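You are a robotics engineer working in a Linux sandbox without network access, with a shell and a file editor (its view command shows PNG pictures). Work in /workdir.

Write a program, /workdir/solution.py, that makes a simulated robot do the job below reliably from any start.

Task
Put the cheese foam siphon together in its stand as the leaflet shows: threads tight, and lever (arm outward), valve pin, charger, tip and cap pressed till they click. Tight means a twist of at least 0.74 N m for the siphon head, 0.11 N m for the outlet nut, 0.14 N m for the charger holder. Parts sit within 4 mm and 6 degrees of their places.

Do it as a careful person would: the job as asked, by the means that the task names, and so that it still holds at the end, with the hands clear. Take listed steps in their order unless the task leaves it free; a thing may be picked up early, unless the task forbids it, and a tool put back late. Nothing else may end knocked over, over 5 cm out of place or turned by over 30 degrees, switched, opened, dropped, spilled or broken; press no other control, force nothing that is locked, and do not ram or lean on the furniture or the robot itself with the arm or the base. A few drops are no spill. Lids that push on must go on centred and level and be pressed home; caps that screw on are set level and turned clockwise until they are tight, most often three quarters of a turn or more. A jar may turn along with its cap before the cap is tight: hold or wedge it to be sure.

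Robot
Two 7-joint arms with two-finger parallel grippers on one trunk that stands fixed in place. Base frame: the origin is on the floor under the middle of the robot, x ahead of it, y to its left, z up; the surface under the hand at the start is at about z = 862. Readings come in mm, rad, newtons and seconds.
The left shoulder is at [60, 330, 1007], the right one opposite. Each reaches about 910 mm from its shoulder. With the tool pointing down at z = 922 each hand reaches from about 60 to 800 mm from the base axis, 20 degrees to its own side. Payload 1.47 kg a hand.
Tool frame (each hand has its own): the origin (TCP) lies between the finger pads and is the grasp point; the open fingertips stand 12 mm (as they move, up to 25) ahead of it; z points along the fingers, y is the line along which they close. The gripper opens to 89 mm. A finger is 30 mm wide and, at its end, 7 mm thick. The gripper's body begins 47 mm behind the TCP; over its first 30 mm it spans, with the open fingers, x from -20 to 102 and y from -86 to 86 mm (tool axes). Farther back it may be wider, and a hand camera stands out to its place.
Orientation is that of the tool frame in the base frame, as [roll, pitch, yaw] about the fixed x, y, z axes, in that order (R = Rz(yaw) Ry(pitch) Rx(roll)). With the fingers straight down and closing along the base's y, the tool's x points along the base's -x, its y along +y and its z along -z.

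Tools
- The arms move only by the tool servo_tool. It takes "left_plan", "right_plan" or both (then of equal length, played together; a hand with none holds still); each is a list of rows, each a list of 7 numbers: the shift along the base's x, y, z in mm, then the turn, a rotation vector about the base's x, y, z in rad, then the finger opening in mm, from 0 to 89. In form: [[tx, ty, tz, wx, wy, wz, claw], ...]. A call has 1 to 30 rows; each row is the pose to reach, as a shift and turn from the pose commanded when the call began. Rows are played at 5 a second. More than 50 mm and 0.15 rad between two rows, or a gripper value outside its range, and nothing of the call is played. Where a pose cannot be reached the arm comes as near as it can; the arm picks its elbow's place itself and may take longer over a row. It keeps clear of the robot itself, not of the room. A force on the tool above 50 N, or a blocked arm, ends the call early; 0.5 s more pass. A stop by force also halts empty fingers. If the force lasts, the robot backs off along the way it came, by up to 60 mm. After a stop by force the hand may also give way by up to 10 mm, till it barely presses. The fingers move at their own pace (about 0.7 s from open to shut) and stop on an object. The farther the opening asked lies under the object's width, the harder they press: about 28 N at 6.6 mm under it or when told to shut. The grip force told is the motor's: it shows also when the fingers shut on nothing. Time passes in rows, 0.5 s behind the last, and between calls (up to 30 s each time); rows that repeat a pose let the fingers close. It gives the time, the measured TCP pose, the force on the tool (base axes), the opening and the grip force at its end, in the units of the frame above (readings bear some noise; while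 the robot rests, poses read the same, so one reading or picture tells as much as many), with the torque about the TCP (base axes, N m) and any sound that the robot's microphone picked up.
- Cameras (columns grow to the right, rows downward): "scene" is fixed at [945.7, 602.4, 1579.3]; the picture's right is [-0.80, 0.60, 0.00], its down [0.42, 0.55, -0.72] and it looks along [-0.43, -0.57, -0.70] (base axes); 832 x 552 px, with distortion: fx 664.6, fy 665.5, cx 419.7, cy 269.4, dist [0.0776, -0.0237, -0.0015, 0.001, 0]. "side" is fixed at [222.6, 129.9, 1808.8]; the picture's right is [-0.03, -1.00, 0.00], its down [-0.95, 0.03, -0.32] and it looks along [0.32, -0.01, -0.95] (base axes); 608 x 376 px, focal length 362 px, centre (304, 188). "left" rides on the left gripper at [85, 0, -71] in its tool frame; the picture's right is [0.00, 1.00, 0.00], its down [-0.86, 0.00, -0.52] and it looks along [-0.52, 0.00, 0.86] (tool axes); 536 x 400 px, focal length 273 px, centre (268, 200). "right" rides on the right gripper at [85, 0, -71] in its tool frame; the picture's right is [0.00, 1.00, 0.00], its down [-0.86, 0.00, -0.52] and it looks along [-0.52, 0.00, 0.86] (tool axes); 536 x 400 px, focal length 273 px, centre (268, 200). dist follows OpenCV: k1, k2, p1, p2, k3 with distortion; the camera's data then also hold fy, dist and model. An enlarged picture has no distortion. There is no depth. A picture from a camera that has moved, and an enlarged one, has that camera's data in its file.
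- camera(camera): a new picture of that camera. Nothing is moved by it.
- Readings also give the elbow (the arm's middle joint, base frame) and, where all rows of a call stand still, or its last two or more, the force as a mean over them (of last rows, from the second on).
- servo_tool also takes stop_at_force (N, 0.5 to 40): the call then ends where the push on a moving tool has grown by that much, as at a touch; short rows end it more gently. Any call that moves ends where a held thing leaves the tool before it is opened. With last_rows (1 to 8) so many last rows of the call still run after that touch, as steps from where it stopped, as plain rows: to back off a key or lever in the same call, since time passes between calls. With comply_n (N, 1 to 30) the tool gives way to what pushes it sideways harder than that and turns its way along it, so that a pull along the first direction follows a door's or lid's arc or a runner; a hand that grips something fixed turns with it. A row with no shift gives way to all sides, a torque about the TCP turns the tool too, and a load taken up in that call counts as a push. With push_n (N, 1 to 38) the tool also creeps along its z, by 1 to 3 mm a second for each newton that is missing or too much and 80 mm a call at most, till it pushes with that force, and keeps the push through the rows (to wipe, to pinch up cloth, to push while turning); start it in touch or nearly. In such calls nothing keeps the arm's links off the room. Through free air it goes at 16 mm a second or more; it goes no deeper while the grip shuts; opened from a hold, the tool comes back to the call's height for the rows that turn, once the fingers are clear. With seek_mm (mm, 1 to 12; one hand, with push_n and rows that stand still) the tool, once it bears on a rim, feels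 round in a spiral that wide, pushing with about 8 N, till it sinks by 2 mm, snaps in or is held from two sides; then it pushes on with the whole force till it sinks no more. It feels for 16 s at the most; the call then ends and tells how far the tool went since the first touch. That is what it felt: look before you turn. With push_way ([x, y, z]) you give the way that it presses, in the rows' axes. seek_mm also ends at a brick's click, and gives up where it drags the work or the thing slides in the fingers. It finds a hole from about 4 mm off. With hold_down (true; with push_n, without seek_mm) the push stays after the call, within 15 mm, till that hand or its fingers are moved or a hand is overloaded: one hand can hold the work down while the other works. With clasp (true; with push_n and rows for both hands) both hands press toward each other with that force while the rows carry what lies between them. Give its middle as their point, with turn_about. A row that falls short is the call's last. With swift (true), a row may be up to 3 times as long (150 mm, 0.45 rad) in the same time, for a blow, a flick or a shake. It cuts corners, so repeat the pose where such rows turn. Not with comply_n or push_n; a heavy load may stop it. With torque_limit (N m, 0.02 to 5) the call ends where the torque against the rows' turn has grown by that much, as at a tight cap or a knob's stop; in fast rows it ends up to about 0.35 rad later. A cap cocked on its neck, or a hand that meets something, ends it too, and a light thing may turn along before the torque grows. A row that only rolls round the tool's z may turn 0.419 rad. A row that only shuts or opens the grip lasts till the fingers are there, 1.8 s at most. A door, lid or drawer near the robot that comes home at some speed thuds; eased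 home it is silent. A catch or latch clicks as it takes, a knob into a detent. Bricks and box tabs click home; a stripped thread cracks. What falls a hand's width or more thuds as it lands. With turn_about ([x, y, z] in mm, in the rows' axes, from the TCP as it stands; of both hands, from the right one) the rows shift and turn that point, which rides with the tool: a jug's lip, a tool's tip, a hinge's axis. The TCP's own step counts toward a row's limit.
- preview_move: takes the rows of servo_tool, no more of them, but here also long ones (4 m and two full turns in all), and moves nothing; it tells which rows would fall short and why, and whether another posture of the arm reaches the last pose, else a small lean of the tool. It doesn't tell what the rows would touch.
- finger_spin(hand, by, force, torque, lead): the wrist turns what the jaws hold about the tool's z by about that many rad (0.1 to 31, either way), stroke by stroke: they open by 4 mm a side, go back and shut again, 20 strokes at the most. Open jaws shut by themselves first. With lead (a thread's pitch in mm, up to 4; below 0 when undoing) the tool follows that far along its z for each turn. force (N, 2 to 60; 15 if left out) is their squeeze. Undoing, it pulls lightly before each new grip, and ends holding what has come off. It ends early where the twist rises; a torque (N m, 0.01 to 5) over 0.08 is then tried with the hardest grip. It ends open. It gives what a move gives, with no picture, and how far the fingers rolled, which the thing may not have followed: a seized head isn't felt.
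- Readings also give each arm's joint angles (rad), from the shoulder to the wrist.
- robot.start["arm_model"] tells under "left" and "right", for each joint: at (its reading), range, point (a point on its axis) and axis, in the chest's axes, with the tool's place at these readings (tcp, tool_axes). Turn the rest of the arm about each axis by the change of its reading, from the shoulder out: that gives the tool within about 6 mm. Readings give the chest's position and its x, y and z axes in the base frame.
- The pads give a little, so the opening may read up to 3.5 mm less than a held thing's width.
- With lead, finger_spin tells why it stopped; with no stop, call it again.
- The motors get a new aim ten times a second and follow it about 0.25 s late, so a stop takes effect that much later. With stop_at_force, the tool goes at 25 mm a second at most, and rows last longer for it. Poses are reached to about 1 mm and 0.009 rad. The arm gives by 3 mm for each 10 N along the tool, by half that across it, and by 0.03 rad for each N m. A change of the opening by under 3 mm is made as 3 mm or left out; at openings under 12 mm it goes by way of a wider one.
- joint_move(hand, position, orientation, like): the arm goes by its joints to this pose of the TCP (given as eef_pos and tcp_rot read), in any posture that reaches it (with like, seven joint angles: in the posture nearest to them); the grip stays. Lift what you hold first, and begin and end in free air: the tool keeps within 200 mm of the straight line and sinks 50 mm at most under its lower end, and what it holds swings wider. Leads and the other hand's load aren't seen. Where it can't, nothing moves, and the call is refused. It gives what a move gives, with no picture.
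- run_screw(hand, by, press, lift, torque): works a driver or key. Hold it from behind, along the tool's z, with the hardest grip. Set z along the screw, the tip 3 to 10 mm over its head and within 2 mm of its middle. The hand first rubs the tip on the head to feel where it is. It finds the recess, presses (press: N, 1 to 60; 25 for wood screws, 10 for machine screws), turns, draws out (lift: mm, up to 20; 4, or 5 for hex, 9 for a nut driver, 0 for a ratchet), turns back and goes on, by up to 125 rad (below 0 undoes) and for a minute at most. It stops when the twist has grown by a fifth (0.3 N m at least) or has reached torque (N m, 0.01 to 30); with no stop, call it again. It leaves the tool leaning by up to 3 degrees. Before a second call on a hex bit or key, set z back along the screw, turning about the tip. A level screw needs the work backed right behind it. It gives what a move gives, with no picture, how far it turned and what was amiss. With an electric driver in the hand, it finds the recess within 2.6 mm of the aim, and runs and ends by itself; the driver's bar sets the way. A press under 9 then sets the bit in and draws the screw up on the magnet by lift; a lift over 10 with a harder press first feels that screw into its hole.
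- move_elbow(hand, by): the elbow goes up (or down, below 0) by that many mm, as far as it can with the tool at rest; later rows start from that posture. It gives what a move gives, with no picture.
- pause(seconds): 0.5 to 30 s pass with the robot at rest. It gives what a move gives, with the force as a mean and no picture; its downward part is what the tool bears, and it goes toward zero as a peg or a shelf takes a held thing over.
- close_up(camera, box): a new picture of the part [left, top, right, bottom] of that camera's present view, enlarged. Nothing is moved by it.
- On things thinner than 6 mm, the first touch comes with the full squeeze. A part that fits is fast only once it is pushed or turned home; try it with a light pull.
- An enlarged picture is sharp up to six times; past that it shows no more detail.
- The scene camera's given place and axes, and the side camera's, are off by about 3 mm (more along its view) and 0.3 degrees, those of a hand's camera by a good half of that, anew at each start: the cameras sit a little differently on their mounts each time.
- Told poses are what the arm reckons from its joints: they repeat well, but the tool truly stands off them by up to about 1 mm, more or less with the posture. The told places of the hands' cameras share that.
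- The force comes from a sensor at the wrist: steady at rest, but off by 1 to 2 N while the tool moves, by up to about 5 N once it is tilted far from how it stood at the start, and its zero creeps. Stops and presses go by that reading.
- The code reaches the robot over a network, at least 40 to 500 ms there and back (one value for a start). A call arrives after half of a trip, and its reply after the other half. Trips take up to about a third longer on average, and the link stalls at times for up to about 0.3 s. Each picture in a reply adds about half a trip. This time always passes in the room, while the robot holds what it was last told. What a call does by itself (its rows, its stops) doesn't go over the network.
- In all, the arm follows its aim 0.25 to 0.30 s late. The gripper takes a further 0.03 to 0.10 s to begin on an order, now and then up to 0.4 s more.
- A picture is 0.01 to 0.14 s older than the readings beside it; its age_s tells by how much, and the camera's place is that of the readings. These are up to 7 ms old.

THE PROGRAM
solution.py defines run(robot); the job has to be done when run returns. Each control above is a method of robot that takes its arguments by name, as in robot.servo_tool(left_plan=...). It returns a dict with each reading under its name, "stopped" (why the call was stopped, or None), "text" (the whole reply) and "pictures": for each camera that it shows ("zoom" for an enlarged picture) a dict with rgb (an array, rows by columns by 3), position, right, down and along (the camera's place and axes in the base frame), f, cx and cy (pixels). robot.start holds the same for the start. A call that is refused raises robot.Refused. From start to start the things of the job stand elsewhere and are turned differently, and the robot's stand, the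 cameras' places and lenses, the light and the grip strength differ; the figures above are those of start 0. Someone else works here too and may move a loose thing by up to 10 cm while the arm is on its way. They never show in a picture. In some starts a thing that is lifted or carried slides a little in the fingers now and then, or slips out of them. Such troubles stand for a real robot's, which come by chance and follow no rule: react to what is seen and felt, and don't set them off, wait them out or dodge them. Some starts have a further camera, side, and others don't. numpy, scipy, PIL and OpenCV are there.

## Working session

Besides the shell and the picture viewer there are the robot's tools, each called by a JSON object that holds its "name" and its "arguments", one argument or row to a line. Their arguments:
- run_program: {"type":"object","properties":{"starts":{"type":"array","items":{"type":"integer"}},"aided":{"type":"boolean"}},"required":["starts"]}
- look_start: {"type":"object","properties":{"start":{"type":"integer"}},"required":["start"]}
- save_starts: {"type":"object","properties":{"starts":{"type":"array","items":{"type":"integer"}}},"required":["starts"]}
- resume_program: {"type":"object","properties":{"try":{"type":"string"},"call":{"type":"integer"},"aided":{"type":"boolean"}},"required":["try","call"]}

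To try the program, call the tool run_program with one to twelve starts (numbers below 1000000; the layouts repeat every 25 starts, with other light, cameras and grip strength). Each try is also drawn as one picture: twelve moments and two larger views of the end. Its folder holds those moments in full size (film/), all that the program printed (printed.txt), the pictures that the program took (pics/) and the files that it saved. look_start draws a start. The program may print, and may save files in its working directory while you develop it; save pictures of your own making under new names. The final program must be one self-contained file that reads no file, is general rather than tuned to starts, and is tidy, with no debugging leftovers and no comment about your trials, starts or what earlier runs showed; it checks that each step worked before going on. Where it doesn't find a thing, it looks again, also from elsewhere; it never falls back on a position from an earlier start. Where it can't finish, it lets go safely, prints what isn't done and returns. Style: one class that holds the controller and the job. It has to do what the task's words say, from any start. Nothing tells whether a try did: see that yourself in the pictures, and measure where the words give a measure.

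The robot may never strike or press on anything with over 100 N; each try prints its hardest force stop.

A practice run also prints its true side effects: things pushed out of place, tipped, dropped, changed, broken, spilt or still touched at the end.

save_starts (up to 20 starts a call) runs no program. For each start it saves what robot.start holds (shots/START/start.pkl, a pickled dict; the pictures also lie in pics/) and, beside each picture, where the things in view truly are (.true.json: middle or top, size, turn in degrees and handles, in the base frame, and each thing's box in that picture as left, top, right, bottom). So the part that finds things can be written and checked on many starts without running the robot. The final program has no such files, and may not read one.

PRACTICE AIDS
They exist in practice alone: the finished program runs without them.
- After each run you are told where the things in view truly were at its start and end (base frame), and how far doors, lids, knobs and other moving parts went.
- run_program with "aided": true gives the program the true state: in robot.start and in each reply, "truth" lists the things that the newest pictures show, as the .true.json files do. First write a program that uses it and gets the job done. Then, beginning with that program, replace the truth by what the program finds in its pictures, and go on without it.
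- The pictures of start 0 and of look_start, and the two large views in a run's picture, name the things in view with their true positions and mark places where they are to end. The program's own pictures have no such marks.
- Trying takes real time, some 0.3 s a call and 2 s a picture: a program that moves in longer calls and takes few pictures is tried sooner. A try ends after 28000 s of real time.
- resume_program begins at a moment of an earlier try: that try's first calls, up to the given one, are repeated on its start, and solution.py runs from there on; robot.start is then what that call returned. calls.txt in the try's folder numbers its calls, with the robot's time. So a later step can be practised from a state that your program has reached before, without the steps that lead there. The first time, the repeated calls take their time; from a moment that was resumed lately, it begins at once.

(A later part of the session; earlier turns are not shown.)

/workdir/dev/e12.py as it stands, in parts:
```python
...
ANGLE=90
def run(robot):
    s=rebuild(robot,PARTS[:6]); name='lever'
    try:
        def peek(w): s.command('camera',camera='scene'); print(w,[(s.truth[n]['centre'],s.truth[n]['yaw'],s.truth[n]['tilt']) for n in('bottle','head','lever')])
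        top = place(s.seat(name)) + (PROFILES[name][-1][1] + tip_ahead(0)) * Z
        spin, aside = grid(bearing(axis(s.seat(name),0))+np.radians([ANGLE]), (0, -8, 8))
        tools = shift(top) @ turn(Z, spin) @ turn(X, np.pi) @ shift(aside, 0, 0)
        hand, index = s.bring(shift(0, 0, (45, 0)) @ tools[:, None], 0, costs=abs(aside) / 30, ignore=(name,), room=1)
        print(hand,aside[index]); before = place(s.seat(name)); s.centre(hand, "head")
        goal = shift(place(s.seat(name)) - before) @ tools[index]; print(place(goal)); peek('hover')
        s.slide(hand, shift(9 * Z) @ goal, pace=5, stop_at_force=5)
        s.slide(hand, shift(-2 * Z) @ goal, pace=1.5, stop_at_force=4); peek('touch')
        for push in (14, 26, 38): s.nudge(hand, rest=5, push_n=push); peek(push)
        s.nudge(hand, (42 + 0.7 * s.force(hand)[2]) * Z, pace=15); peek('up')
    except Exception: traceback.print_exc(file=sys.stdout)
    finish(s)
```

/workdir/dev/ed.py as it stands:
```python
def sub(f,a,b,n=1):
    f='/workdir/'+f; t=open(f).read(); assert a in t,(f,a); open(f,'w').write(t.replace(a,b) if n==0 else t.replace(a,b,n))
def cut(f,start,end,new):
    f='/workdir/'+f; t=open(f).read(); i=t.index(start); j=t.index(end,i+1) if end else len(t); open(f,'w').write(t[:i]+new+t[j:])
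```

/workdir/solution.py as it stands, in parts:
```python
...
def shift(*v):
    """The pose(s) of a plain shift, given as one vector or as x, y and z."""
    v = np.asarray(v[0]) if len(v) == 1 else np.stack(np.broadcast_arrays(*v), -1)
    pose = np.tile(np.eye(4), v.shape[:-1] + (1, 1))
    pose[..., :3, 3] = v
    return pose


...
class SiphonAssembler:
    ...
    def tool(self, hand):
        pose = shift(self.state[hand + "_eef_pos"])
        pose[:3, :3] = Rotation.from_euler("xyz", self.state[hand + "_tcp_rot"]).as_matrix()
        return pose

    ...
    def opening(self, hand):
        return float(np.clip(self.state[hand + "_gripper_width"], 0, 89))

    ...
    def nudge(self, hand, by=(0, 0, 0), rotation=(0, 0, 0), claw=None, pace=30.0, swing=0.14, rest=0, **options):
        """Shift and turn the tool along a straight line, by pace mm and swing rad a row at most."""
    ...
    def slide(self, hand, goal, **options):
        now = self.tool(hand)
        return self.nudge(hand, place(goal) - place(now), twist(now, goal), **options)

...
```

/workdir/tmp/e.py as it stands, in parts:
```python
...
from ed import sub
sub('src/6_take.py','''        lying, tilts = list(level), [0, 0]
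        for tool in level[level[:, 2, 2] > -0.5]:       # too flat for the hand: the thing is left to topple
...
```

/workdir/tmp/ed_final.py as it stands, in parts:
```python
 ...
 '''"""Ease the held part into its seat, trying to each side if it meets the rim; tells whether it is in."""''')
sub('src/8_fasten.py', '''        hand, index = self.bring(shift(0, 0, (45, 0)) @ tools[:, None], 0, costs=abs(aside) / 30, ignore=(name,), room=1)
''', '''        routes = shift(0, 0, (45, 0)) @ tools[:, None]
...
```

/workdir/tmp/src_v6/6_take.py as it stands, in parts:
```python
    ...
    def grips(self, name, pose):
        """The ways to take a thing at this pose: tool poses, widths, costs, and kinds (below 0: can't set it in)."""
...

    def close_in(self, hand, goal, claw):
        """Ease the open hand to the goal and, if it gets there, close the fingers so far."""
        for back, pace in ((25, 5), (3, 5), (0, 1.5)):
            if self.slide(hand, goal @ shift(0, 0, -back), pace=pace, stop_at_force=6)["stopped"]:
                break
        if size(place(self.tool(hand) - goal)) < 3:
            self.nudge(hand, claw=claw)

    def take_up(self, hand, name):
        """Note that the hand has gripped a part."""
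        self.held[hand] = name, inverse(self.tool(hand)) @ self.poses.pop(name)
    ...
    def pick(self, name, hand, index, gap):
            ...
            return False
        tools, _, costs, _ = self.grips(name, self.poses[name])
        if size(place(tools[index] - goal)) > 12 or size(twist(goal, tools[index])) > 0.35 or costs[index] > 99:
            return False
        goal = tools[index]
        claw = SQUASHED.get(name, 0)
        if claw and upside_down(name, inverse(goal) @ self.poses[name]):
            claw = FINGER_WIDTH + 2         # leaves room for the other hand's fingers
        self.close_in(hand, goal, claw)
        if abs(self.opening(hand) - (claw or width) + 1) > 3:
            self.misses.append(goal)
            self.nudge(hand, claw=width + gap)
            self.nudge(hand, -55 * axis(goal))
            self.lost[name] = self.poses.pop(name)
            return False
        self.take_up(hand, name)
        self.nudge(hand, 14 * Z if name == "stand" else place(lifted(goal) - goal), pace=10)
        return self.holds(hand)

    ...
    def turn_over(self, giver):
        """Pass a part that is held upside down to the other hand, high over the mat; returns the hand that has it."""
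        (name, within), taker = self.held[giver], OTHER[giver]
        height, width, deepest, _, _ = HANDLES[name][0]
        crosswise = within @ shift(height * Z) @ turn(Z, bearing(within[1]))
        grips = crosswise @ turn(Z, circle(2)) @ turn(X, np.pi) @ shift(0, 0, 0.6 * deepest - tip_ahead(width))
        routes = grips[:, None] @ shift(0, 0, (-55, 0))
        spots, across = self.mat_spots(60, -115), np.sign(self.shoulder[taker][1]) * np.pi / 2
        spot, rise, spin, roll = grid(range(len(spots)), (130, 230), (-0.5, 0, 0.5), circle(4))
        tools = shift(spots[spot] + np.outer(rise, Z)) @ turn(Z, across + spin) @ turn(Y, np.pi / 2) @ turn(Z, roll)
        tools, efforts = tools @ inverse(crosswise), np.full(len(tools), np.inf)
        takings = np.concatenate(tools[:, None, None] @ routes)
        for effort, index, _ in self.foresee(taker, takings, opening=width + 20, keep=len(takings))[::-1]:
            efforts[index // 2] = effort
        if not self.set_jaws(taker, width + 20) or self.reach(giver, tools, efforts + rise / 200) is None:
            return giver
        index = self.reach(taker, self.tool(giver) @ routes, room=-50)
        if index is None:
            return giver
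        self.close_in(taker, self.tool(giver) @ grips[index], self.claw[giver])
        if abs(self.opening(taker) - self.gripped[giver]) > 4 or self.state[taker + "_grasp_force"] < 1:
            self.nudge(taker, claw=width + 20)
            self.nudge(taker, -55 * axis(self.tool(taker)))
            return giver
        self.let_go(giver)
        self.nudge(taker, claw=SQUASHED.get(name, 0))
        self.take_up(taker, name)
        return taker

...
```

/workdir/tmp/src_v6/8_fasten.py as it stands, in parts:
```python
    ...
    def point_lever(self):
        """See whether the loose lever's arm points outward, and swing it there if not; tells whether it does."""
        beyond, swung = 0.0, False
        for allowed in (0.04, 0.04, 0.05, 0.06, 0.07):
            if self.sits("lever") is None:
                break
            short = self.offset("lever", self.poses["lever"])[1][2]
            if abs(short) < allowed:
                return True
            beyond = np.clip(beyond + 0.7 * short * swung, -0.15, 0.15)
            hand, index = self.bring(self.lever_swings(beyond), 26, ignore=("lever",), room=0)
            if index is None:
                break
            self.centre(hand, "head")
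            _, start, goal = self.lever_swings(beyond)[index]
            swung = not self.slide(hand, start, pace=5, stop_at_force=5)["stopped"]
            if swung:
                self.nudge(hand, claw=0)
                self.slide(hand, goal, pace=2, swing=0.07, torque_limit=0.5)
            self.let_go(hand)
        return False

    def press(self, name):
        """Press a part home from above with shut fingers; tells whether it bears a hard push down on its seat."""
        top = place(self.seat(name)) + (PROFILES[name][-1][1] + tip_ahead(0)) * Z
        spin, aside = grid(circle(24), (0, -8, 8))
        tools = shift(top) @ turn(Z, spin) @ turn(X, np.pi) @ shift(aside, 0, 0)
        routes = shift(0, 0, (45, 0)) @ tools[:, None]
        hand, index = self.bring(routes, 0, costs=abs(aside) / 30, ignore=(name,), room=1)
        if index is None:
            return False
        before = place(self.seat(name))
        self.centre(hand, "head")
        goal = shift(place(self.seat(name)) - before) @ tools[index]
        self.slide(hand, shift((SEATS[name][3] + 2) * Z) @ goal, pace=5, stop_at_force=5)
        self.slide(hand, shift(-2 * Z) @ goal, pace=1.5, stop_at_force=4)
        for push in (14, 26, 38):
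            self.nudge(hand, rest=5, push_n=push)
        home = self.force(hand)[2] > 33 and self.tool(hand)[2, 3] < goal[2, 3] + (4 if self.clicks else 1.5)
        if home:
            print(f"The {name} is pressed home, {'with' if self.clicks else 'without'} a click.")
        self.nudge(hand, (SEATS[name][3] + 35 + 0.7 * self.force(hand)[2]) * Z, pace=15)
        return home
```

```bash
cd /workdir; cut -c1-170 $(ls -d runs/* | tail -1)/printed.txt | grep -v '^ *$' | tail -16
python3 - <<'E'
t=open('/workdir/dev/e12.py').read()
t=t[:t.index('ANGLE=')]+'''
def run(robot):
    for c in range(3):
        r=robot.camera(camera='scene'); print([(t['name'],t['centre'],t['yaw'],t['tilt']) for t in r['truth'] if t['name'].split()[-1] in('head','lever')]); break
    print(' '*2400)
'''
open('/workdir/dev/e13.py','w').write(t)
E
dev/mk e13
```

```text
      truth lever [447.0, 27.0, 1031.0] yaw -74.0 tilt 6 [1014.0, 1049.0]
#355 t580 park<bring r jm [ 452. -280. 1072.] q [-0.2 -0.1 -0.   2.   0.6  1.6 -0.8] 
#356 t583 park<bring r jm [ 367. -498. 1157.] q [-0.5 -0.4 -0.   1.9 -0.   1.7  0. ] 
#357 t585 set_jaws<bring l 0,0,0 r0.00 c0 -> 367,497.9,1156.7 F 0.1,-0.2,0.2 M 0.04,0.01,0.01 w0 g21 (1s)
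#358 t587 bring<run l jm [ 484.  299. 1144.] q [ 0.1 -0.2 -0.   1.7 -0.   1.6 -0.3] 
#359 t588 bring<run l jm [ 458.   31. 1114.] q [ 0.6  0.1  0.   1.5 -0.   1.5 -0.7] 
left 0
Traceback (most recent call last):
  File "solution.py", line 2299, in run
    print(hand,aside[index]); before = place(s.seat(name)); s.centre(hand, "head")
                                                            ~~~~~~~~^^^^^^^^^^^^^^
  File "solution.py", line 1914, in centre
    group = {other: self.poses[other] for other in (name, *self.built[3:])}
                    ~~~~~~~~~~^^^^^^^
KeyError: 'gasket'
real 6 s, in calls 6 s, cpu 1 s, pictures 0, 91 MB
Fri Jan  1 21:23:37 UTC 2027
```

{"name": "resume_program", "arguments": {
  "try": "049_start248",
  "call": 360,
  "aided": true
}}

```text
start 248: the program ran to its end; ended at 598 s after 1 calls; force stops 0; side effects: siphon lever is still touched; picture: runs/052_start248/film.png
truly, at the start (base frame, mm): siphon stand middle [501.0, -28.0, 881.0], turned 133.0 degrees; siphon bottle middle [628.0, 82.0, 934.0], turned -43.0 degrees; neck sieve middle [686.0, 159.0, 871.0], turned 57.0 degrees; head gasket middle [622.0, 203.0, 867.0], turned 153.0 degrees; siphon head middle [658.0, -41.0, 884.0], turned 116.0 degrees; siphon lever middle [341.0, -37.0, 868.0], turned -81.0 degrees; brass valve pin middle [493.0, 152.0, 866.0], turned 10.0 degrees; outlet nut middle [385.0, -70.0, 873.0], turned -94.0 degrees; gas charger middle [528.0, -145.0, 871.0], turned 112.0 degrees; charger holder middle [359.0, -232.0, 875.0], turned -166.0 degrees; foam tip middle [296.0, -198.0, 871.0], turned 32.0 degrees; tip cap middle [306.0, -92.0, 871.0], turned -32.0 degrees; small drying block middle [525.0, -212.0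, 878.0], turned -132.0 degrees
truly, at the end (base frame, mm): siphon stand middle [479.0, 32.0, 881.0], turned 125.0 degrees; siphon bottle middle [479.0, 33.0, 942.0], turned -85.0 degrees; siphon head middle [479.0, 33.0, 1025.0], turned -76.0 degrees; siphon lever middle [447.0, 26.0, 1032.0], turned -71.0 degrees; brass valve pin middle [493.0, 152.0, 866.0], turned 10.0 degrees; outlet nut middle [385.0, -70.0, 873.0], turned -94.0 degrees; gas charger middle [528.0, -145.0, 871.0], turned 112.0 degrees; charger holder middle [359.0, -232.0, 875.0], turned -166.0 degrees; foam tip middle [296.0, -198.0, 871.0], turned 32.0 degrees; tip cap middle [306.0, -92.0, 871.0], turned -32.0 degrees; small drying block middle [525.0, -212.0, 878.0], turned -132.0 degrees; leaflet middle [734.0, -297.0, 983.0], turned -145.0 degrees
siphon head', [479.0, 33.0, 1025.0], -76.0, 0), ('siphon lever', [447.0, 26.0, 1032.0], -71.0, 0)]
```

```bash
cd /workdir; cat > dev/e13.py <<'E'

def run(robot):
    def peek(w):
        r=robot.camera(camera='scene'); print(w,r['left_eef_pos'],np.round(r['left_contact_force'],1),[(t['yaw'],t['tilt']) for t in r['truth'] if t['name'].split()[-1] in('head','lever')])
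    peek('hover')
    robot.servo_tool(left_plan=[[0,0,-1.5*i,0,0,0,0] for i in range(1,9)],stop_at_force=4); peek('touch')
    for p in (14,26,38): r=robot.servo_tool(left_plan=[[0,0,0,0,0,0,0]]*6,push_n=p); peek((p,'snap' in r['text']))
    robot.servo_tool(left_plan=[[0,0,14*i,0,0,0,0] for i in range(1,6)]); peek('up')
    print(' '*2400)
E
dev/mk e13
```

```text
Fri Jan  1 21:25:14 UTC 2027
```

{"name": "resume_program", "arguments": {
  "try": "049_start248",
  "call": 358,
  "aided": true
}}

```text
start 248: the program crashed; ended at 593 s after 1 calls; force stops 0; side effects: none; picture: runs/053_start248/film.png
truly, at the start (base frame, mm): siphon stand middle [501.0, -28.0, 881.0], turned 133.0 degrees; siphon bottle middle [628.0, 82.0, 934.0], turned -43.0 degrees; neck sieve middle [686.0, 159.0, 871.0], turned 57.0 degrees; head gasket middle [622.0, 203.0, 867.0], turned 153.0 degrees; siphon head middle [658.0, -41.0, 884.0], turned 116.0 degrees; siphon lever middle [341.0, -37.0, 868.0], turned -81.0 degrees; brass valve pin middle [493.0, 152.0, 866.0], turned 10.0 degrees; outlet nut middle [385.0, -70.0, 873.0], turned -94.0 degrees; gas charger middle [528.0, -145.0, 871.0], turned 112.0 degrees; charger holder middle [359.0, -232.0, 875.0], turned -166.0 degrees; foam tip middle [296.0, -198.0, 871.0], turned 32.0 degrees; tip cap middle [306.0, -92.0, 871.0], turned -32.0 degrees; small drying block middle [525.0, -212.0, 878.0], turned -132.0 degrees
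truly, at the end (base frame, mm): siphon stand middle [479.0, 32.0, 881.0], turned 125.0 degrees; siphon bottle middle [479.0, 33.0, 942.0], turned -85.0 degrees; siphon head middle [479.0, 33.0, 1025.0], turned -76.0 degrees; siphon lever middle [447.0, 27.0, 1031.0], turned -74.0 degrees; brass valve pin middle [493.0, 152.0, 866.0], turned 10.0 degrees; outlet nut middle [385.0, -70.0, 873.0], turned -94.0 degrees; gas charger middle [528.0, -145.0, 871.0], turned 112.0 degrees; charger holder middle [359.0, -232.0, 875.0], turned -166.0 degrees; foam tip middle [296.0, -198.0, 871.0], turned 32.0 degrees; tip cap middle [306.0, -92.0, 871.0], turned -32.0 degrees; small drying block middle [525.0, -212.0, 878.0], turned -132.0 degrees; leaflet middle [734.0, -297.0, 983.0], turned -145.0 degrees
Traceback (most recent call last):
  File "solution.py", line 2273, in run
    peek('hover')
    ~~~~^^^^^^^^^
  File "solution.py", line 2272, in peek
    r=robot.camera(camera='scene'); print(w,r['left_eef_pos'],np.round(r['left_contact_force'],1),[(t['yaw'],t['tilt']) for t in r['truth'] if t['name'].split()[-1] in('head','lever')])
                                            ~^^^^^^^^^^^^^^^^
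KeyError: 'left_eef_pos'
```

```bash
cd /workdir; cut -c1-170 $(ls -d runs/* | tail -1)/printed.txt | grep -v '^ *$' | tail -16; cut -c1-170 runs/052_start248/printed.txt | head -3
```

```text
Traceback (most recent call last):
  File "solution.py", line 2273, in run
    peek('hover')
    ~~~~^^^^^^^^^
  File "solution.py", line 2272, in peek
    r=robot.camera(camera='scene'); print(w,r['left_eef_pos'],np.round(r['left_contact_force'],1),[(t['yaw'],t['tilt']) for t in r['truth'] if t['name'].split()[-1] in('h
                                            ~^^^^^^^^^^^^^^^^
KeyError: 'left_eef_pos'
[('siphon head', [479.0, 33.0, 1025.0], -76.0, 0), ('siphon lever', [447.0, 26.0, 1032.0], -71.0, 0)]
                                                                                                                                                                          
```

```bash
cd /workdir; cat > dev/e13.py <<'E'

def run(robot):
    def peek(w,m):
        r=robot.camera(camera='scene'); print(w,m.get('left_eef_pos'),m.get('left_contact_force'),'snap' in m.get('text',''),[(t['yaw'],t['tilt']) for t in r['truth'] if t['name'].split()[-1] in('head','lever')])
    peek('hover',robot.start)
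    peek('touch',robot.servo_tool(left_plan=[[0,0,-1.5*i,0,0,0,0] for i in range(1,9)],stop_at_force=4))
    for p in (14,26,38): peek(p,robot.servo_tool(left_plan=[[0,0,0,0,0,0,0]]*6,push_n=p))
    peek('up',robot.servo_tool(left_plan=[[0,0,14*i,0,0,0,0] for i in range(1,6)]))
    print(' '*2400)
E
dev/mk e13
```

```text
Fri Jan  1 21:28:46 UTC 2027
```

{"name": "resume_program", "arguments": {
  "try": "049_start248",
  "call": 358,
  "aided": true
}}

```text
start 248: the program ran to its end; ended at 603 s after 11 calls; force stops 0; side effects: none; picture: runs/054_start248/film.png
truly, at the start (base frame, mm): siphon stand middle [501.0, -28.0, 881.0], turned 133.0 degrees; siphon bottle middle [628.0, 82.0, 934.0], turned -43.0 degrees; neck sieve middle [686.0, 159.0, 871.0], turned 57.0 degrees; head gasket middle [622.0, 203.0, 867.0], turned 153.0 degrees; siphon head middle [658.0, -41.0, 884.0], turned 116.0 degrees; siphon lever middle [341.0, -37.0, 868.0], turned -81.0 degrees; brass valve pin middle [493.0, 152.0, 866.0], turned 10.0 degrees; outlet nut middle [385.0, -70.0, 873.0], turned -94.0 degrees; gas charger middle [528.0, -145.0, 871.0], turned 112.0 degrees; charger holder middle [359.0, -232.0, 875.0], turned -166.0 degrees; foam tip middle [296.0, -198.0, 871.0], turned 32.0 degrees; tip cap middle [306.0, -92.0, 871.0], turned -32.0 degrees; small drying block middle [525.0, -212.0, 878.0], turned -132.0 degrees
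truly, at the end (base frame, mm): siphon stand middle [479.0, 32.0, 881.0], turned 125.0 degrees; siphon bottle middle [480.0, 33.0, 942.0], turned -85.0 degrees; siphon head middle [480.0, 33.0, 1025.0], turned -76.0 degrees; siphon lever middle [447.0, 27.0, 1031.0], turned -73.0 degrees; brass valve pin middle [493.0, 152.0, 866.0], turned 10.0 degrees; outlet nut middle [385.0, -70.0, 873.0], turned -94.0 degrees; gas charger middle [528.0, -145.0, 871.0], turned 112.0 degrees; charger holder middle [359.0, -232.0, 875.0], turned -166.0 degrees; foam tip middle [296.0, -198.0, 871.0], turned 32.0 degrees; tip cap middle [306.0, -92.0, 871.0], turned -32.0 degrees; small drying block middle [525.0, -212.0, 878.0], turned -132.0 degrees
 [(-76.0, 0), (-73.0, 0)]
up [458.5, 29.2, 1111.6] [0.1, -0.1, 0.1] False [(-76.0, 0), (-73.0, 0)]
```

```bash
cd /workdir; cut -c1-170 $(ls -d runs/* | tail -1)/printed.txt | grep -v '^ *$' | tail -8
```

```text
hover [458.0, 29.6, 1078.2] [0.0, -0.2, 0.3] False [(-76.0, 0), (-74.0, 6)]
touch [458.1, 29.2, 1070.8] [-0.1, 0.0, 1.0] False [(-76.0, 0), (-73.0, 0)]
14 [458.2, 29.2, 1070.5] [-0.8, 1.5, 14.0] False [(-76.0, 0), (-73.0, 1)]
26 [458.3, 29.2, 1069.0] [-4.3, 4.3, 25.4] True [(-76.0, 0), (-73.0, 0)]
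38 [458.2, 28.5, 1069.3] [-7.5, 5.6, 38.7] False [(-76.0, 0), (-73.0, 0)]
up [458.5, 29.2, 1111.6] [0.1, -0.1, 0.1] False [(-76.0, 0), (-73.0, 0)]
```

```bash
cd /workdir; python3 - <<'E'
import sys; sys.path.insert(0,'dev')
from ed import sub
sub('src/8_fasten.py','''        self.slide(hand, shift(-2 * Z) @ goal, pace=1.5, stop_at_force=4)
''','''        self.nudge(hand, (goal[2, 3] - 2 - self.tool(hand)[2, 3]) * Z, pace=1.5, stop_at_force=4)
''')
sub('src/8_fasten.py','for allowed in (0.04, 0.04, 0.05, 0.06, 0.07):','for allowed in (0.03, 0.04, 0.05, 0.06, 0.07):')
E
dev/mk
for r in 049_start247 049_start254 039_start225 040_start234; do echo; echo == $r; grep -c . runs/$r/calls.txt; awk 'NF>4' runs/$r/calls.txt | head -3; python3 dev/seq.py $r 60 260 | tr '\n' ' ' | sed 's/cam([-0-9,]*)//g; s/ [0-9]*s  */ /g; s/  */ /g'; done
```

```text
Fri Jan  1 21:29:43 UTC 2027

== 049_start247
717
 #60 p075>(363,-17) JJ #63 p079>(375,-21) JJJJ #68 p085>(363,-16) JJJJ #73 p092>(363,-18) J #75 p095>(476,-190) J #77 p097>(520,-235) J #79 p100>(476,-191) J #81 p102>(465,-106) SJ #84 .SSSSSJJS #93 .JJ #96 .JJ #99 .SSSSSJJJ #108 .J #110 .SJ #113 p139>(735,77) SSSSSJJS #122 p149>(334,43) SJJ #126 p154>(-100,151) JJJJ #131 p159>(458,467) SSSSSJJJJJJ #143 p173>(505,-23) JJ #146 p176>(298,-140) JJSJJ #152 p183>(524,204) SSSSSSSSJ #162 p194>(520,203) J #164 ....JJ #170 .... p206>(517,139) JJJ #178 p211>(524,142) SJ #181 p214>(524,143) SSSSSJJS #190 p224>(234,4) JJ #193 p227>(111,428) JJJJ #198 p233>(628,422) SSSSSJJJJ #208 p243>(443,104) JJJJ #213 p249>(505,-70) JJSJJ #219 p255>(729,187) SSSSSJJS #228 .JJ #231 p268>(464,494) JJJJ #236 p274>(-164,-21) SSSSSJJSJJJSSSJJS #254 p293>(424,-122) SSSSSS 
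== 049_start254
753
J #61 p078>(383,-45) SJJ #65 p083>(311,-28) SSSSSJJSSSSSJ #79 .SSSSSJJS #88 .JJ #91 .JJ #94 .SSSSSJJJ #103 .J #105 .SJ #108 p134>(419,174) SSSSSJJS #117 p145>(428,67) SJJ #121 p149>(144,372) J #123 p151>(13,265) SSSSSJJJ #132 p161>(364,79) JJ #135 p164>(517,-5) JJSJJ #141 p171>(363,101) SSSSSSSSJJ #152 p183>(362,105) J #154 ....J #159 .... #163 p195>(368,184) JJ #166 p198>(367,184) SJ #169 p201>(365,184) SSSSSJJS #178 p211>(517,-3) JJ #181 p215>(1,269) JJ #184 p218>(468,79) SSSSSJJJ #193 p228>(532,-53) J #195 p230>(459,70) JJSJJ #201 p236>(256,5) SSSSSJJS #210 .JJ #213 p249>(342,205) J #215 p251>(143,36) SSSSSJJSJJJSSSJJS #233 p271>(448,-153) SSSSSSSSSSSSSSSSSSSSSSSSSSS 
== 039_start225
775
 #60 p072>(497,104) JJJJ #65 p078>(488,115) JJJJ #70 p085>(486,112) JJSJ #75 .SSSSSJJS #84 .JJJ #88 .JJJJ #93 p113>(383,297) SSSSSJJJ #102 .JJ #105 .JJJSJJ #112 p135>(819,175) SSSSSJS #120 p144>(475,136) JJ #123 p147>(576,601) JJJJ #128 p153>(954,274) SSSSSJJJ #137 p163>(705,182) JJJ #141 p167>(468,241) JJSJJ #147 p174>(694,221) SSSSSSSSJ #157 p185>(693,220) J #159 . #160 ...JJ #165 .... #169 p198>(733,144) JJJ #173 p202>(735,144) SJ #176 p205>(735,143) SSSSSJJS #185 p215>(429,170) JJ #188 p219>(579,615) JJJJ #193 p224>(966,279) SSSSSJJJJ #203 p235>(634,106) JJ #206 p238>(563,228) JJSJJ #212 p245>(645,141) SSSSSJJS #221 .JJJJ #226 p260>(734,195) JJJJJ #232 p267>(578,619) SSSSSJJJSSSJJS #247 p283>(405,23) SSSSSSSSSSSSS 
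== 040_start234
797
JJJJ #64 p077>(638,-22) JJ #67 p081>(639,-36) JJJJ #72 p087>(632,-23) JJ #75 p091>(640,-35) JJJJ #80 p097>(641,-30) JJJ #84 p102>(640,-32) JJJSJJ #91 p111>(477,-49) SSSSSJSSSSJJSJJ #107 p130>(507,-157) SSSSSJSSSSSJJ #121 .SSSSSSSSSSJ #133 p160>(475,-141) SJJ #137 .SSSSSJJS #146 .SJJJJ #152 .JJJJ #157 .SSSSSJJJ #166 .JJJ #170 .JJJJSJJ #178 p210>(538,13) SSSSSJJS #187 p220>(359,-168) JJ #190 p223>(389,-630) JJJJJ #196 p230>(672,-305) SSSSSJJJ #205 p239>(602,-187) JJJ #209 p244>(452,-274) SJJJ #214 p249>(799,13) SSSSSJJS #223 p259>(458,-101) SJJ #227 p263>(732,303) JJJJJ #233 p269>(-14,37) SSSSSSSSSSSSSSSSSSSJSJ #256 p294>(365,-233) JJ #259 p297>(585,-234) J 
```

```bash
cd /workdir; sed -n 150,160p runs/049_start247/calls.txt; cat > dev/e13.py <<'E'

def run(robot):
    print({k:v for k,v in robot.start.items() if k.endswith(('eef_pos','width'))})
    print(' '*2400)
E
dev/mk e13
```

```text
150 295.0 s joint_move
151 296.7 s joint_move
152 296.9 s close_up
153 300.2 s servo_tool
154 302.0 s servo_tool
155 303.4 s servo_tool
156 304.8 s servo_tool
157 306.9 s servo_tool
158 308.1 s servo_tool
159 309.4 s servo_tool
160 310.8 s servo_tool
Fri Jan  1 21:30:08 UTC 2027
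```

{"name": "resume_program", "arguments": {
  "try": "049_start247",
  "call": 155,
  "aided": false
}}

```text
start 247: the program ran to its end; ended at 304 s after 0 calls; force stops 0; side effects: none; picture: runs/055_start247/film.png
truly, at the start (base frame, mm): siphon stand middle [370.0, -23.0, 881.0], turned -65.0 degrees; siphon bottle middle [586.0, 79.0, 934.0], turned -129.0 degrees; neck sieve middle [733.0, 73.0, 871.0], turned -78.0 degrees; head gasket middle [522.0, 199.0, 867.0], turned -4.0 degrees; siphon head middle [732.0, 182.0, 884.0], turned -54.0 degrees; siphon lever middle [521.0, -238.0, 868.0], turned -171.0 degrees; brass valve pin middle [633.0, 190.0, 866.0], turned -90.0 degrees; outlet nut middle [632.0, 12.0, 873.0], turned -64.0 degrees; gas charger middle [466.0, -110.0, 871.0], turned 163.0 degrees; charger holder middle [540.0, -41.0, 875.0], turned 144.0 degrees; foam tip middle [620.0, -124.0, 871.0], turned 114.0 degrees; tip cap middle [655.0, -59.0, 871.0], turned -132.0 degrees; small drying block middle [476.0, -193.0, 878.0], turned -135.0 degrees; leaflet middle [737.0, -296.0, 983.0], turned -147.0 degrees
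truly, at the end (base frame, mm): siphon stand middle [370.0, -23.0, 881.0], turned -65.0 degrees; siphon bottle middle [370.0, -24.0, 942.0], turned -100.0 degrees; neck sieve middle [370.0, -24.0, 1010.0], turned -105.0 degrees; head gasket middle [524.0, 139.0, 867.0], turned -3.0 degrees; siphon head middle [732.0, 182.0, 884.0], turned -54.0 degrees; siphon lever middle [521.0, -238.0, 868.0], turned -171.0 degrees; brass valve pin middle [633.0, 190.0, 866.0], turned -90.0 degrees; outlet nut middle [632.0, 12.0, 873.0], turned -64.0 degrees; gas charger middle [466.0, -110.0, 871.0], turned 163.0 degrees; charger holder middle [540.0, -41.0, 875.0], turned 144.0 degrees; foam tip middle [620.0, -124.0, 871.0], turned 114.0 degrees; tip cap middle [655.0, -59.0, 871.0], turned -132.0 degrees; small drying block middle [476.0, -193.0, 878.0], turned -135.0 degrees
'left_gripper_width': 58.8, 'right_eef_pos': [367.6, -496.8, 1156.6], 'right_gripper_width': 88.8}
```

```bash
cd /workdir; cut -c1-220 $(ls -d runs/* | tail -1)/printed.txt | grep -v '^ *$' | tail -3; dev/mk
```

```text
{'left_eef_pos': [521.4, 201.1, 888.6], 'left_gripper_width': 58.8, 'right_eef_pos': [367.6, -496.8, 1156.6], 'right_gripper_width': 88.8}
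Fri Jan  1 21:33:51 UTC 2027
```

```bash
cd /workdir; python3 - <<'E'
import sys; sys.path.insert(0,'dev')
from ed import sub
f='src/6_take.py'
sub(f,'''    def close_in(self, hand, goal, claw):
        """Ease the open hand to the goal and, if it gets there, close the fingers so far."""
''','''    def close_in(self, hand, goal, claw, width):
        """Ease the open hand to the goal and close the fingers so far; tells whether they grip a thing that wide."""
''')
sub(f,'''            self.nudge(hand, claw=claw)

''','''            self.nudge(hand, claw=claw)
        return abs(self.opening(hand) + 1 - width) <= 3 and self.state[hand + "_grasp_force"] >= 1

''')
sub(f,'''        self.close_in(hand, goal, claw)
        if abs(self.opening(hand) - (claw or width) + 1) > 3:
''','''        if not self.close_in(hand, goal, claw, claw or width):
''')
sub(f,'''        self.close_in(taker, self.tool(giver) @ grips[index], self.claw[giver])
        if abs(self.opening(taker) - self.gripped[giver]) > 4 or self.state[taker + "_grasp_force"] < 1:
''','''        if not self.close_in(taker, self.tool(giver) @ grips[index], self.claw[giver], self.gripped[giver] + 1):
''')
E
dev/mk; awk 'length>120{print FILENAME": "FNR": "length}' solution.py; cp solution.py tmp/final_v7.py; rm -rf tmp/src_v7; cp -r src tmp/src_v7; diff tmp/final_v6.py solution.py | grep -c '^[<>]'
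dev/auditall 5
```

```text
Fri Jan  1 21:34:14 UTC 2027
15
5 [480. -24.] ....| lev -inf/0! ~lev r4.2/5090 .......c 507
```

{"name": "run_program", "arguments": {
  "starts": [255,256,257,258,259,260,261,262],
  "aided": false
}}

```text
start 255: the program ran to its end; ended at 1605 s after 973 calls; force stops 0; side effects: none; picture: runs/056_start255/film.png
truly, at the start (base frame, mm): siphon stand middle [513.0, 6.0, 881.0], turned -142.0 degrees; siphon bottle middle [616.0, -84.0, 934.0], turned 100.0 degrees; neck sieve middle [394.0, 79.0, 871.0], turned -178.0 degrees; head gasket middle [734.0, 32.0, 867.0], turned 93.0 degrees; siphon head middle [792.0, 165.0, 884.0], turned -62.0 degrees; siphon lever middle [508.0, -236.0, 868.0], turned -56.0 degrees; brass valve pin middle [647.0, 32.0, 866.0], turned -172.0 degrees; outlet nut middle [685.0, 249.0, 873.0], turned 4.0 degrees; gas charger middle [318.0, -43.0, 871.0], turned 21.0 degrees; charger holder middle [394.0, -117.0, 875.0], turned -171.0 degrees; foam tip middle [558.0, 158.0, 871.0], turned 21.0 degrees; tip cap middle [614.0, 170.0, 871.0], turned -71.0 degrees; small drying block middle [453.0, -228.0, 878.0], turned -130.0 degrees
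truly, at the end (base frame, mm): siphon stand middle [477.0, -29.0, 881.0], turned -142.0 degrees; siphon bottle middle [476.0, -29.0, 942.0], turned 90.0 degrees; neck sieve middle [475.0, -29.0, 1010.0], turned 155.0 degrees; head gasket middle [475.0, -30.0, 1018.0], turned 95.0 degrees; siphon head middle [476.0, -29.0, 1025.0], turned 64.0 degrees; siphon lever middle [505.0, -46.0, 1031.0], turned 65.0 degrees; brass valve pin middle [468.0, -44.0, 1050.0], turned 95.0 degrees; outlet nut middle [468.0, -44.0, 1057.0], turned -43.0 degrees; gas charger middle [482.0, -15.0, 1067.0], turned 66.0 degrees; charger holder middle [482.0, -15.0, 1074.0], turned -97.0 degrees; foam tip middle [468.0, -44.0, 1088.0], turned -100.0 degrees; tip cap middle [468.0, -44.0, 1104.0], turned -126.0 degrees; small drying block middle [452.0, -228.0, 878.0], turned -130.0 degrees
The head is tight at 0.97 N m.
The lever has slipped from the fingers.
The lever is pressed home, with a click.
The pin is pressed home, with a click.
The nut is tight at 0.19 N m.
The charger is pressed home, with a click.
The holder is tight at 0.24 N m.
The tip is pressed home, with a click.
The cap is pressed home, with a click.
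The siphon is put together.

start 256: the program ran to its end; ended at 1180 s after 743 calls; force stops 0; side effects: none; picture: runs/056_start256/film.png
truly, at the start (base frame, mm): siphon stand middle [445.0, 1.0, 881.0], turned -31.0 degrees; siphon bottle middle [732.0, -44.0, 934.0], turned -9.0 degrees; neck sieve middle [669.0, -139.0, 871.0], turned -133.0 degrees; head gasket middle [525.0, -85.0, 867.0], turned 46.0 degrees; siphon head middle [667.0, 37.0, 884.0], turned -17.0 degrees; siphon lever middle [624.0, -107.0, 868.0], turned -151.0 degrees; brass valve pin middle [557.0, -52.0, 866.0], turned 143.0 degrees; outlet nut middle [625.0, -223.0, 873.0], turned -78.0 degrees; gas charger middle [642.0, -342.0, 859.0], turned -42.0 degrees; charger holder middle [430.0, -204.0, 875.0], turned 112.0 degrees; foam tip middle [350.0, -203.0, 871.0], turned 137.0 degrees; tip cap middle [605.0, -25.0, 871.0], turned -54.0 degrees; small drying block middle [476.0, -264.0, 878.0], turned -135.0 degrees
truly, at the end (base frame, mm): siphon stand middle [445.0, 1.0, 881.0], turned -31.0 degrees; siphon bottle middle [446.0, 2.0, 942.0], turned -68.0 degrees; neck sieve middle [445.0, 2.0, 1010.0], turned 141.0 degrees; head gasket middle [445.0, 2.0, 1018.0], turned -43.0 degrees; siphon head middle [446.0, 2.0, 1025.0], turned 74.0 degrees; siphon lever middle [477.0, -10.0, 1031.0], turned 74.0 degrees; brass valve pin middle [441.0, -14.0, 1050.0], turned -100.0 degrees; outlet nut middle [441.0, -14.0, 1057.0], turned -147.0 degrees; gas charger middle [450.0, 17.0, 1067.0], turned -72.0 degrees; charger holder middle [450.0, 17.0, 1074.0], turned -83.0 degrees; foam tip middle [441.0, -14.0, 1088.0], turned -39.0 degrees; tip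 cap middle [441.0, -14.0, 1104.0], turned -24.0 degrees; small drying block middle [476.0, -264.0, 878.0], turned -135.0 degrees
The head is tight at 0.96 N m.
The lever is pressed home, with a click.
The pin is pressed home, with a click.
The nut is tight at 0.18 N m.
The charger is pressed home, with a click.
The holder is tight at 0.21 N m.
The tip is pressed home, with a click.
The cap is pressed home, with a click.
The siphon is put together.

start 257: the program ran to its end; ended at 1162 s after 677 calls; force stops 0; side effects: none; picture: runs/056_start257/film.png
truly, at the start (base frame, mm): siphon stand middle [344.0, -46.0, 881.0], turned 137.0 degrees; siphon bottle middle [697.0, 201.0, 934.0], turned -129.0 degrees; neck sieve middle [698.0, 48.0, 871.0], turned -137.0 degrees; head gasket middle [787.0, 121.0, 867.0], turned -149.0 degrees; siphon head middle [632.0, 253.0, 884.0], turned 126.0 degrees; siphon lever middle [436.0, -55.0, 868.0], turned 120.0 degrees; brass valve pin middle [525.0, -20.0, 866.0], turned -101.0 degrees; outlet nut middle [619.0, -149.0, 873.0], turned 108.0 degrees; gas charger middle [614.0, 65.0, 871.0], turned -111.0 degrees; charger holder middle [685.0, -83.0, 875.0], turned 25.0 degrees; foam tip middle [517.0, 128.0, 871.0], turned -15.0 degrees; tip cap middle [586.0, 209.0, 871.0], turned -133.0 degrees; small drying block middle [511.0, -158.0, 878.0], turned -135.0 degrees
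truly, at the end (base frame, mm): siphon stand middle [344.0, -46.0, 881.0], turned 137.0 degrees; siphon bottle middle [345.0, -47.0, 942.0], turned -24.0 degrees; neck sieve middle [345.0, -47.0, 1010.0], turned -152.0 degrees; head gasket middle [345.0, -48.0, 1018.0], turned -180.0 degrees; siphon head middle [345.0, -47.0, 1025.0], turned -95.0 degrees; siphon lever middle [311.0, -41.0, 1031.0], turned -95.0 degrees; brass valve pin middle [346.0, -30.0, 1050.0], turned 61.0 degrees; outlet nut middle [346.0, -30.0, 1057.0], turned -111.0 degrees; gas charger middle [343.0, -62.0, 1067.0], turned -80.0 degrees; charger holder middle [343.0, -62.0, 1074.0], turned -76.0 degrees; foam tip middle [346.0, -30.0, 1088.0], turned 87.0 degrees; tip cap middle [346.0, -30.0, 1104.0], turned -103.0 degrees
The head is tight at 1.01 N m.
The lever is pressed home, with a click.
The pin is pressed home, with a click.
The nut is tight at 0.18 N m.
The charger is pressed home, with a click.
The holder is tight at 0.23 N m.
The tip is pressed home, with a click.
The cap is pressed home, with a click.
The siphon is put together.

start 258: the program ran to its end; ended at 1554 s after 830 calls; force stops 0; side effects: none; picture: runs/056_start258/film.png
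truly, at the start (base frame, mm): siphon stand middle [697.0, -13.0, 881.0], turned 58.0 degrees; siphon bottle middle [534.0, 283.0, 934.0], turned 171.0 degrees; neck sieve middle [489.0, -201.0, 871.0], turned 80.0 degrees; head gasket middle [583.0, 196.0, 867.0], turned -114.0 degrees; siphon head middle [669.0, 219.0, 884.0], turned -179.0 degrees; siphon lever middle [655.0, 108.0, 868.0], turned -51.0 degrees; brass valve pin middle [570.0, -208.0, 866.0], turned -33.0 degrees; outlet nut middle [504.0, -266.0, 873.0], turned 84.0 degrees; gas charger middle [685.0, 116.0, 871.0], turned 71.0 degrees; charger holder middle [641.0, -171.0, 875.0], turned -98.0 degrees; foam tip middle [551.0, -75.0, 871.0], turned -157.0 degrees; tip cap middle [533.0, 15.0, 871.0], turned 135.0 degrees
truly, at the end (base frame, mm): siphon stand middle [510.0, 70.0, 881.0], turned 58.0 degrees; siphon bottle middle [510.0, 71.0, 942.0], turned 84.0 degrees; neck sieve middle [509.0, 71.0, 1010.0], turned 50.0 degrees; head gasket middle [510.0, 72.0, 1018.0], turned -174.0 degrees; siphon head middle [510.0, 71.0, 1025.0], turned -76.0 degrees; siphon lever middle [476.0, 66.0, 1031.0], turned -79.0 degrees; brass valve pin middle [506.0, 87.0, 1050.0], turned -58.0 degrees; outlet nut middle [506.0, 87.0, 1057.0], turned -162.0 degrees; gas charger middle [513.0, 56.0, 1067.0], turned -89.0 degrees; charger holder middle [513.0, 56.0, 1074.0], turned -67.0 degrees; foam tip middle [506.0, 87.0, 1088.0], turned 96.0 degrees; tip cap middle [506.0, 87.0, 1104.0], turned 105.0 degrees
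The head is tight at 0.99 N m.
The lever is pressed home, with a click.
The pin is pressed home, with a click.
The nut is tight at 0.20 N m.
The charger is pressed home, with a click.
The holder is tight at 0.22 N m.
The tip has slipped from the fingers.
The tip is pressed home, with a click.
The cap is pressed home, with a click.
The siphon is put together.

start 259: the program ran to its end; ended at 454 s after 227 calls; force stops 0; side effects: none; picture: runs/056_start259/film.png
truly, at the start (base frame, mm): siphon stand middle [603.0, -80.0, 881.0], turned 37.0 degrees; siphon bottle middle [671.0, -176.0, 934.0], turned 137.0 degrees; neck sieve middle [538.0, 12.0, 871.0], turned -112.0 degrees; head gasket middle [797.0, 8.0, 867.0], turned -166.0 degrees; siphon head middle [721.0, 164.0, 884.0], turned -44.0 degrees; siphon lever middle [449.0, -268.0, 868.0], turned -54.0 degrees; brass valve pin middle [368.0, -106.0, 866.0], turned 159.0 degrees; outlet nut middle [477.0, -51.0, 873.0], turned 45.0 degrees; gas charger middle [508.0, -159.0, 871.0], turned 177.0 degrees; charger holder middle [613.0, 83.0, 875.0], turned -79.0 degrees; foam tip middle [782.0, -108.0, 871.0], turned 80.0 degrees; tip cap middle [369.0, -198.0, 871.0], turned -32.0 degrees; small drying block middle [547.0, -264.0, 878.0], turned -135.0 degrees
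truly, at the end (base frame, mm): siphon stand middle [512.0, -78.0, 881.0], turned 37.0 degrees; siphon bottle middle [510.0, -77.0, 942.0], turned -161.0 degrees; neck sieve middle [510.0, -77.0, 1010.0], turned -126.0 degrees; head gasket middle [898.0, 12.0, 867.0], turned -155.0 degrees; siphon head middle [721.0, 164.0, 884.0], turned -44.0 degrees; siphon lever middle [449.0, -268.0, 868.0], turned -54.0 degrees; brass valve pin middle [368.0, -106.0, 866.0], turned 159.0 degrees; outlet nut middle [399.0, -140.0, 873.0], turned 30.0 degrees; gas charger middle [508.0, -159.0, 871.0], turned 177.0 degrees; charger holder middle [613.0, 83.0, 875.0], turned -79.0 degrees; foam tip middle [782.0, -108.0, 871.0], turned 80.0 degrees; tip cap middle [369.0, -198.0, 871.0], turned -32.0 degrees; small drying block middle [547.0, -264.0, 878.0], turned -135.0 degrees
Not fitted: gasket, head, lever, pin, nut, charger, holder, tip, cap

start 260: the program ran to its end; ended at 1135 s after 692 calls; force stops 0; side effects: none; picture: runs/056_start260/film.png
truly, at the start (base frame, mm): siphon stand middle [517.0, 92.0, 881.0], turned -167.0 degrees; siphon bottle middle [485.0, 235.0, 934.0], turned -145.0 degrees; neck sieve middle [493.0, 366.0, 871.0], turned 92.0 degrees; head gasket middle [406.0, -26.0, 867.0], turned 19.0 degrees; siphon head middle [587.0, 298.0, 884.0], turned 101.0 degrees; siphon lever middle [627.0, 72.0, 868.0], turned 152.0 degrees; brass valve pin middle [496.0, -17.0, 866.0], turned -142.0 degrees; outlet nut middle [401.0, 141.0, 873.0], turned 65.0 degrees; gas charger middle [652.0, 220.0, 871.0], turned 141.0 degrees; charger holder middle [489.0, -83.0, 875.0], turned 3.0 degrees; foam tip middle [414.0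, -172.0, 871.0], turned -139.0 degrees; tip cap middle [382.0, 250.0, 871.0], turned 14.0 degrees; small drying block middle [623.0, -100.0, 878.0], turned -90.0 degrees
truly, at the end (base frame, mm): siphon stand middle [517.0, 92.0, 881.0], turned -167.0 degrees; siphon bottle middle [518.0, 93.0, 942.0], turned -148.0 degrees; neck sieve middle [519.0, 93.0, 1010.0], turned 61.0 degrees; head gasket middle [518.0, 93.0, 1018.0], turned 31.0 degrees; siphon head middle [518.0, 93.0, 1025.0], turned -110.0 degrees; siphon lever middle [488.0, 107.0, 1031.0], turned -110.0 degrees; brass valve pin middle [524.0, 109.0, 1050.0], turned 37.0 degrees; outlet nut middle [524.0, 109.0, 1057.0], turned 3.0 degrees; gas charger middle [513.0, 79.0, 1067.0], turned 72.0 degrees; charger holder middle [513.0, 79.0, 1074.0], turned -88.0 degrees; foam tip middle [524.0, 109.0, 1088.0], turned 81.0 degrees; tip cap middle [524.0, 109.0, 1104.0], turned -74.0 degrees
The head is tight at 1.03 N m.
The lever is pressed home, with a click.
The pin is pressed home, with a click.
The nut is tight at 0.19 N m.
The charger is pressed home, with a click.
The holder is tight at 0.24 N m.
The tip is pressed home, with a click.
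The cap is pressed home, with a click.
The siphon is put together.

start 261: the program ran to its end; ended at 1541 s after 927 calls; force stops 0; side effects: none; picture: runs/056_start261/film.png
truly, at the start (base frame, mm): siphon stand middle [625.0, -47.0, 881.0], turned 81.0 degrees; siphon bottle middle [470.0, -145.0, 934.0], turned 36.0 degrees; neck sieve middle [448.0, 45.0, 871.0], turned 148.0 degrees; head gasket middle [661.0, 246.0, 867.0], turned 137.0 degrees; siphon head middle [580.0, 115.0, 884.0], turned 117.0 degrees; siphon lever middle [713.0, -103.0, 868.0], turned 112.0 degrees; brass valve pin middle [548.0, 55.0, 866.0], turned 67.0 degrees; outlet nut middle [585.0, -253.0, 873.0], turned 77.0 degrees; gas charger middle [421.0, -56.0, 871.0], turned -80.0 degrees; charger holder middle [490.0, 0.0, 875.0], turned -145.0 degrees; foam tip middle [357.0, -156.0, 871.0], turned -137.0 degrees; tip cap middle [647.0, -192.0, 871.0], turned 90.0 degrees; small drying block middle [511.0, -228.0, 878.0], turned -135.0 degrees
truly, at the end (base frame, mm): siphon stand middle [514.0, -86.0, 881.0], turned 81.0 degrees; siphon bottle middle [513.0, -86.0, 942.0], turned 91.0 degrees; neck sieve middle [514.0, -87.0, 1010.0], turned -100.0 degrees; head gasket middle [513.0, -87.0, 1018.0], turned -130.0 degrees; siphon head middle [513.0, -86.0, 1025.0], turned 52.0 degrees; siphon lever middle [538.0, -109.0, 1031.0], turned 51.0 degrees; brass valve pin middle [503.0, -99.0, 1050.0], turned 97.0 degrees; outlet nut middle [503.0, -99.0, 1057.0], turned 155.0 degrees; gas charger middle [523.0, -74.0, 1067.0], turned 12.0 degrees; charger holder middle [523.0, -74.0, 1074.0], turned 71.0 degrees; foam tip middle [503.0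, -99.0, 1088.0], turned -112.0 degrees; tip cap middle [503.0, -99.0, 1104.0], turned 113.0 degrees; small drying block middle [524.0, -242.0, 878.0], turned -144.0 degrees
The bottle has slipped from the fingers.
The head is tight at 0.97 N m.
The lever is pressed home, with a click.
The pin is pressed home, with a click.
The nut is tight at 0.34 N m.
The charger is pressed home, with a click.
The holder is tight at 0.23 N m.
The tip is pressed home, with a click.
The cap is pressed home, with a click.
The siphon is put together.

start 262: the program ran to its end; ended at 1353 s after 726 calls; force stops 0; side effects: none; picture: runs/056_start262/film.png
truly, at the start (base frame, mm): siphon stand middle [466.0, -16.0, 881.0], turned 128.0 degrees; siphon bottle middle [793.0, 115.0, 934.0], turned 70.0 degrees; neck sieve middle [558.0, 59.0, 871.0], turned 176.0 degrees; head gasket middle [720.0, 197.0, 867.0], turned 120.0 degrees; siphon head middle [659.0, 52.0, 884.0], turned 132.0 degrees; siphon lever middle [672.0, -196.0, 868.0], turned -99.0 degrees; brass valve pin middle [626.0, -136.0, 866.0], turned 138.0 degrees; outlet nut middle [723.0, -45.0, 873.0], turned 27.0 degrees; gas charger middle [620.0, -53.0, 871.0], turned -55.0 degrees; charger holder middle [356.0, -114.0, 875.0], turned 53.0 degrees; foam tip middle [522.0, -107.0, 871.0], turned -4.0 degrees; tip cap middle [421.0, -216.0, 871.0], turned -58.0 degrees; small drying block middle [511.0, -228.0, 878.0], turned -135.0 degrees
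truly, at the end (base frame, mm): siphon stand middle [466.0, -16.0, 881.0], turned 128.0 degrees; siphon bottle middle [465.0, -16.0, 942.0], turned -159.0 degrees; neck sieve middle [464.0, -15.0, 1010.0], turned -4.0 degrees; head gasket middle [464.0, -15.0, 1018.0], turned -63.0 degrees; siphon head middle [465.0, -16.0, 1025.0], turned 129.0 degrees; siphon lever middle [492.0, 3.0, 1031.0], turned 130.0 degrees; brass valve pin middle [475.0, -29.0, 1050.0], turned -88.0 degrees; outlet nut middle [475.0, -29.0, 1057.0], turned -142.0 degrees; gas charger middle [455.0, -4.0, 1067.0], turned 99.0 degrees; charger holder middle [455.0, -4.0, 1074.0], turned 118.0 degrees; foam tip middle [475.0, -29.0, 1088.0], turned -55.0 degrees; tip cap middle [475.0, -29.0, 1104.0], turned 44.0 degrees; small drying block middle [511.0, -228.0, 878.0], turned -135.0 degrees
The head is tight at 1.02 N m.
The lever is pressed home, with a click.
The pin is pressed home, with a click.
The nut is tight at 0.24 N m.
The charger is pressed home, with a click.
The holder is tight at 0.22 N m.
The tip is pressed home, with a click.
The cap is pressed home, with a click.
The siphon is put together.
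```

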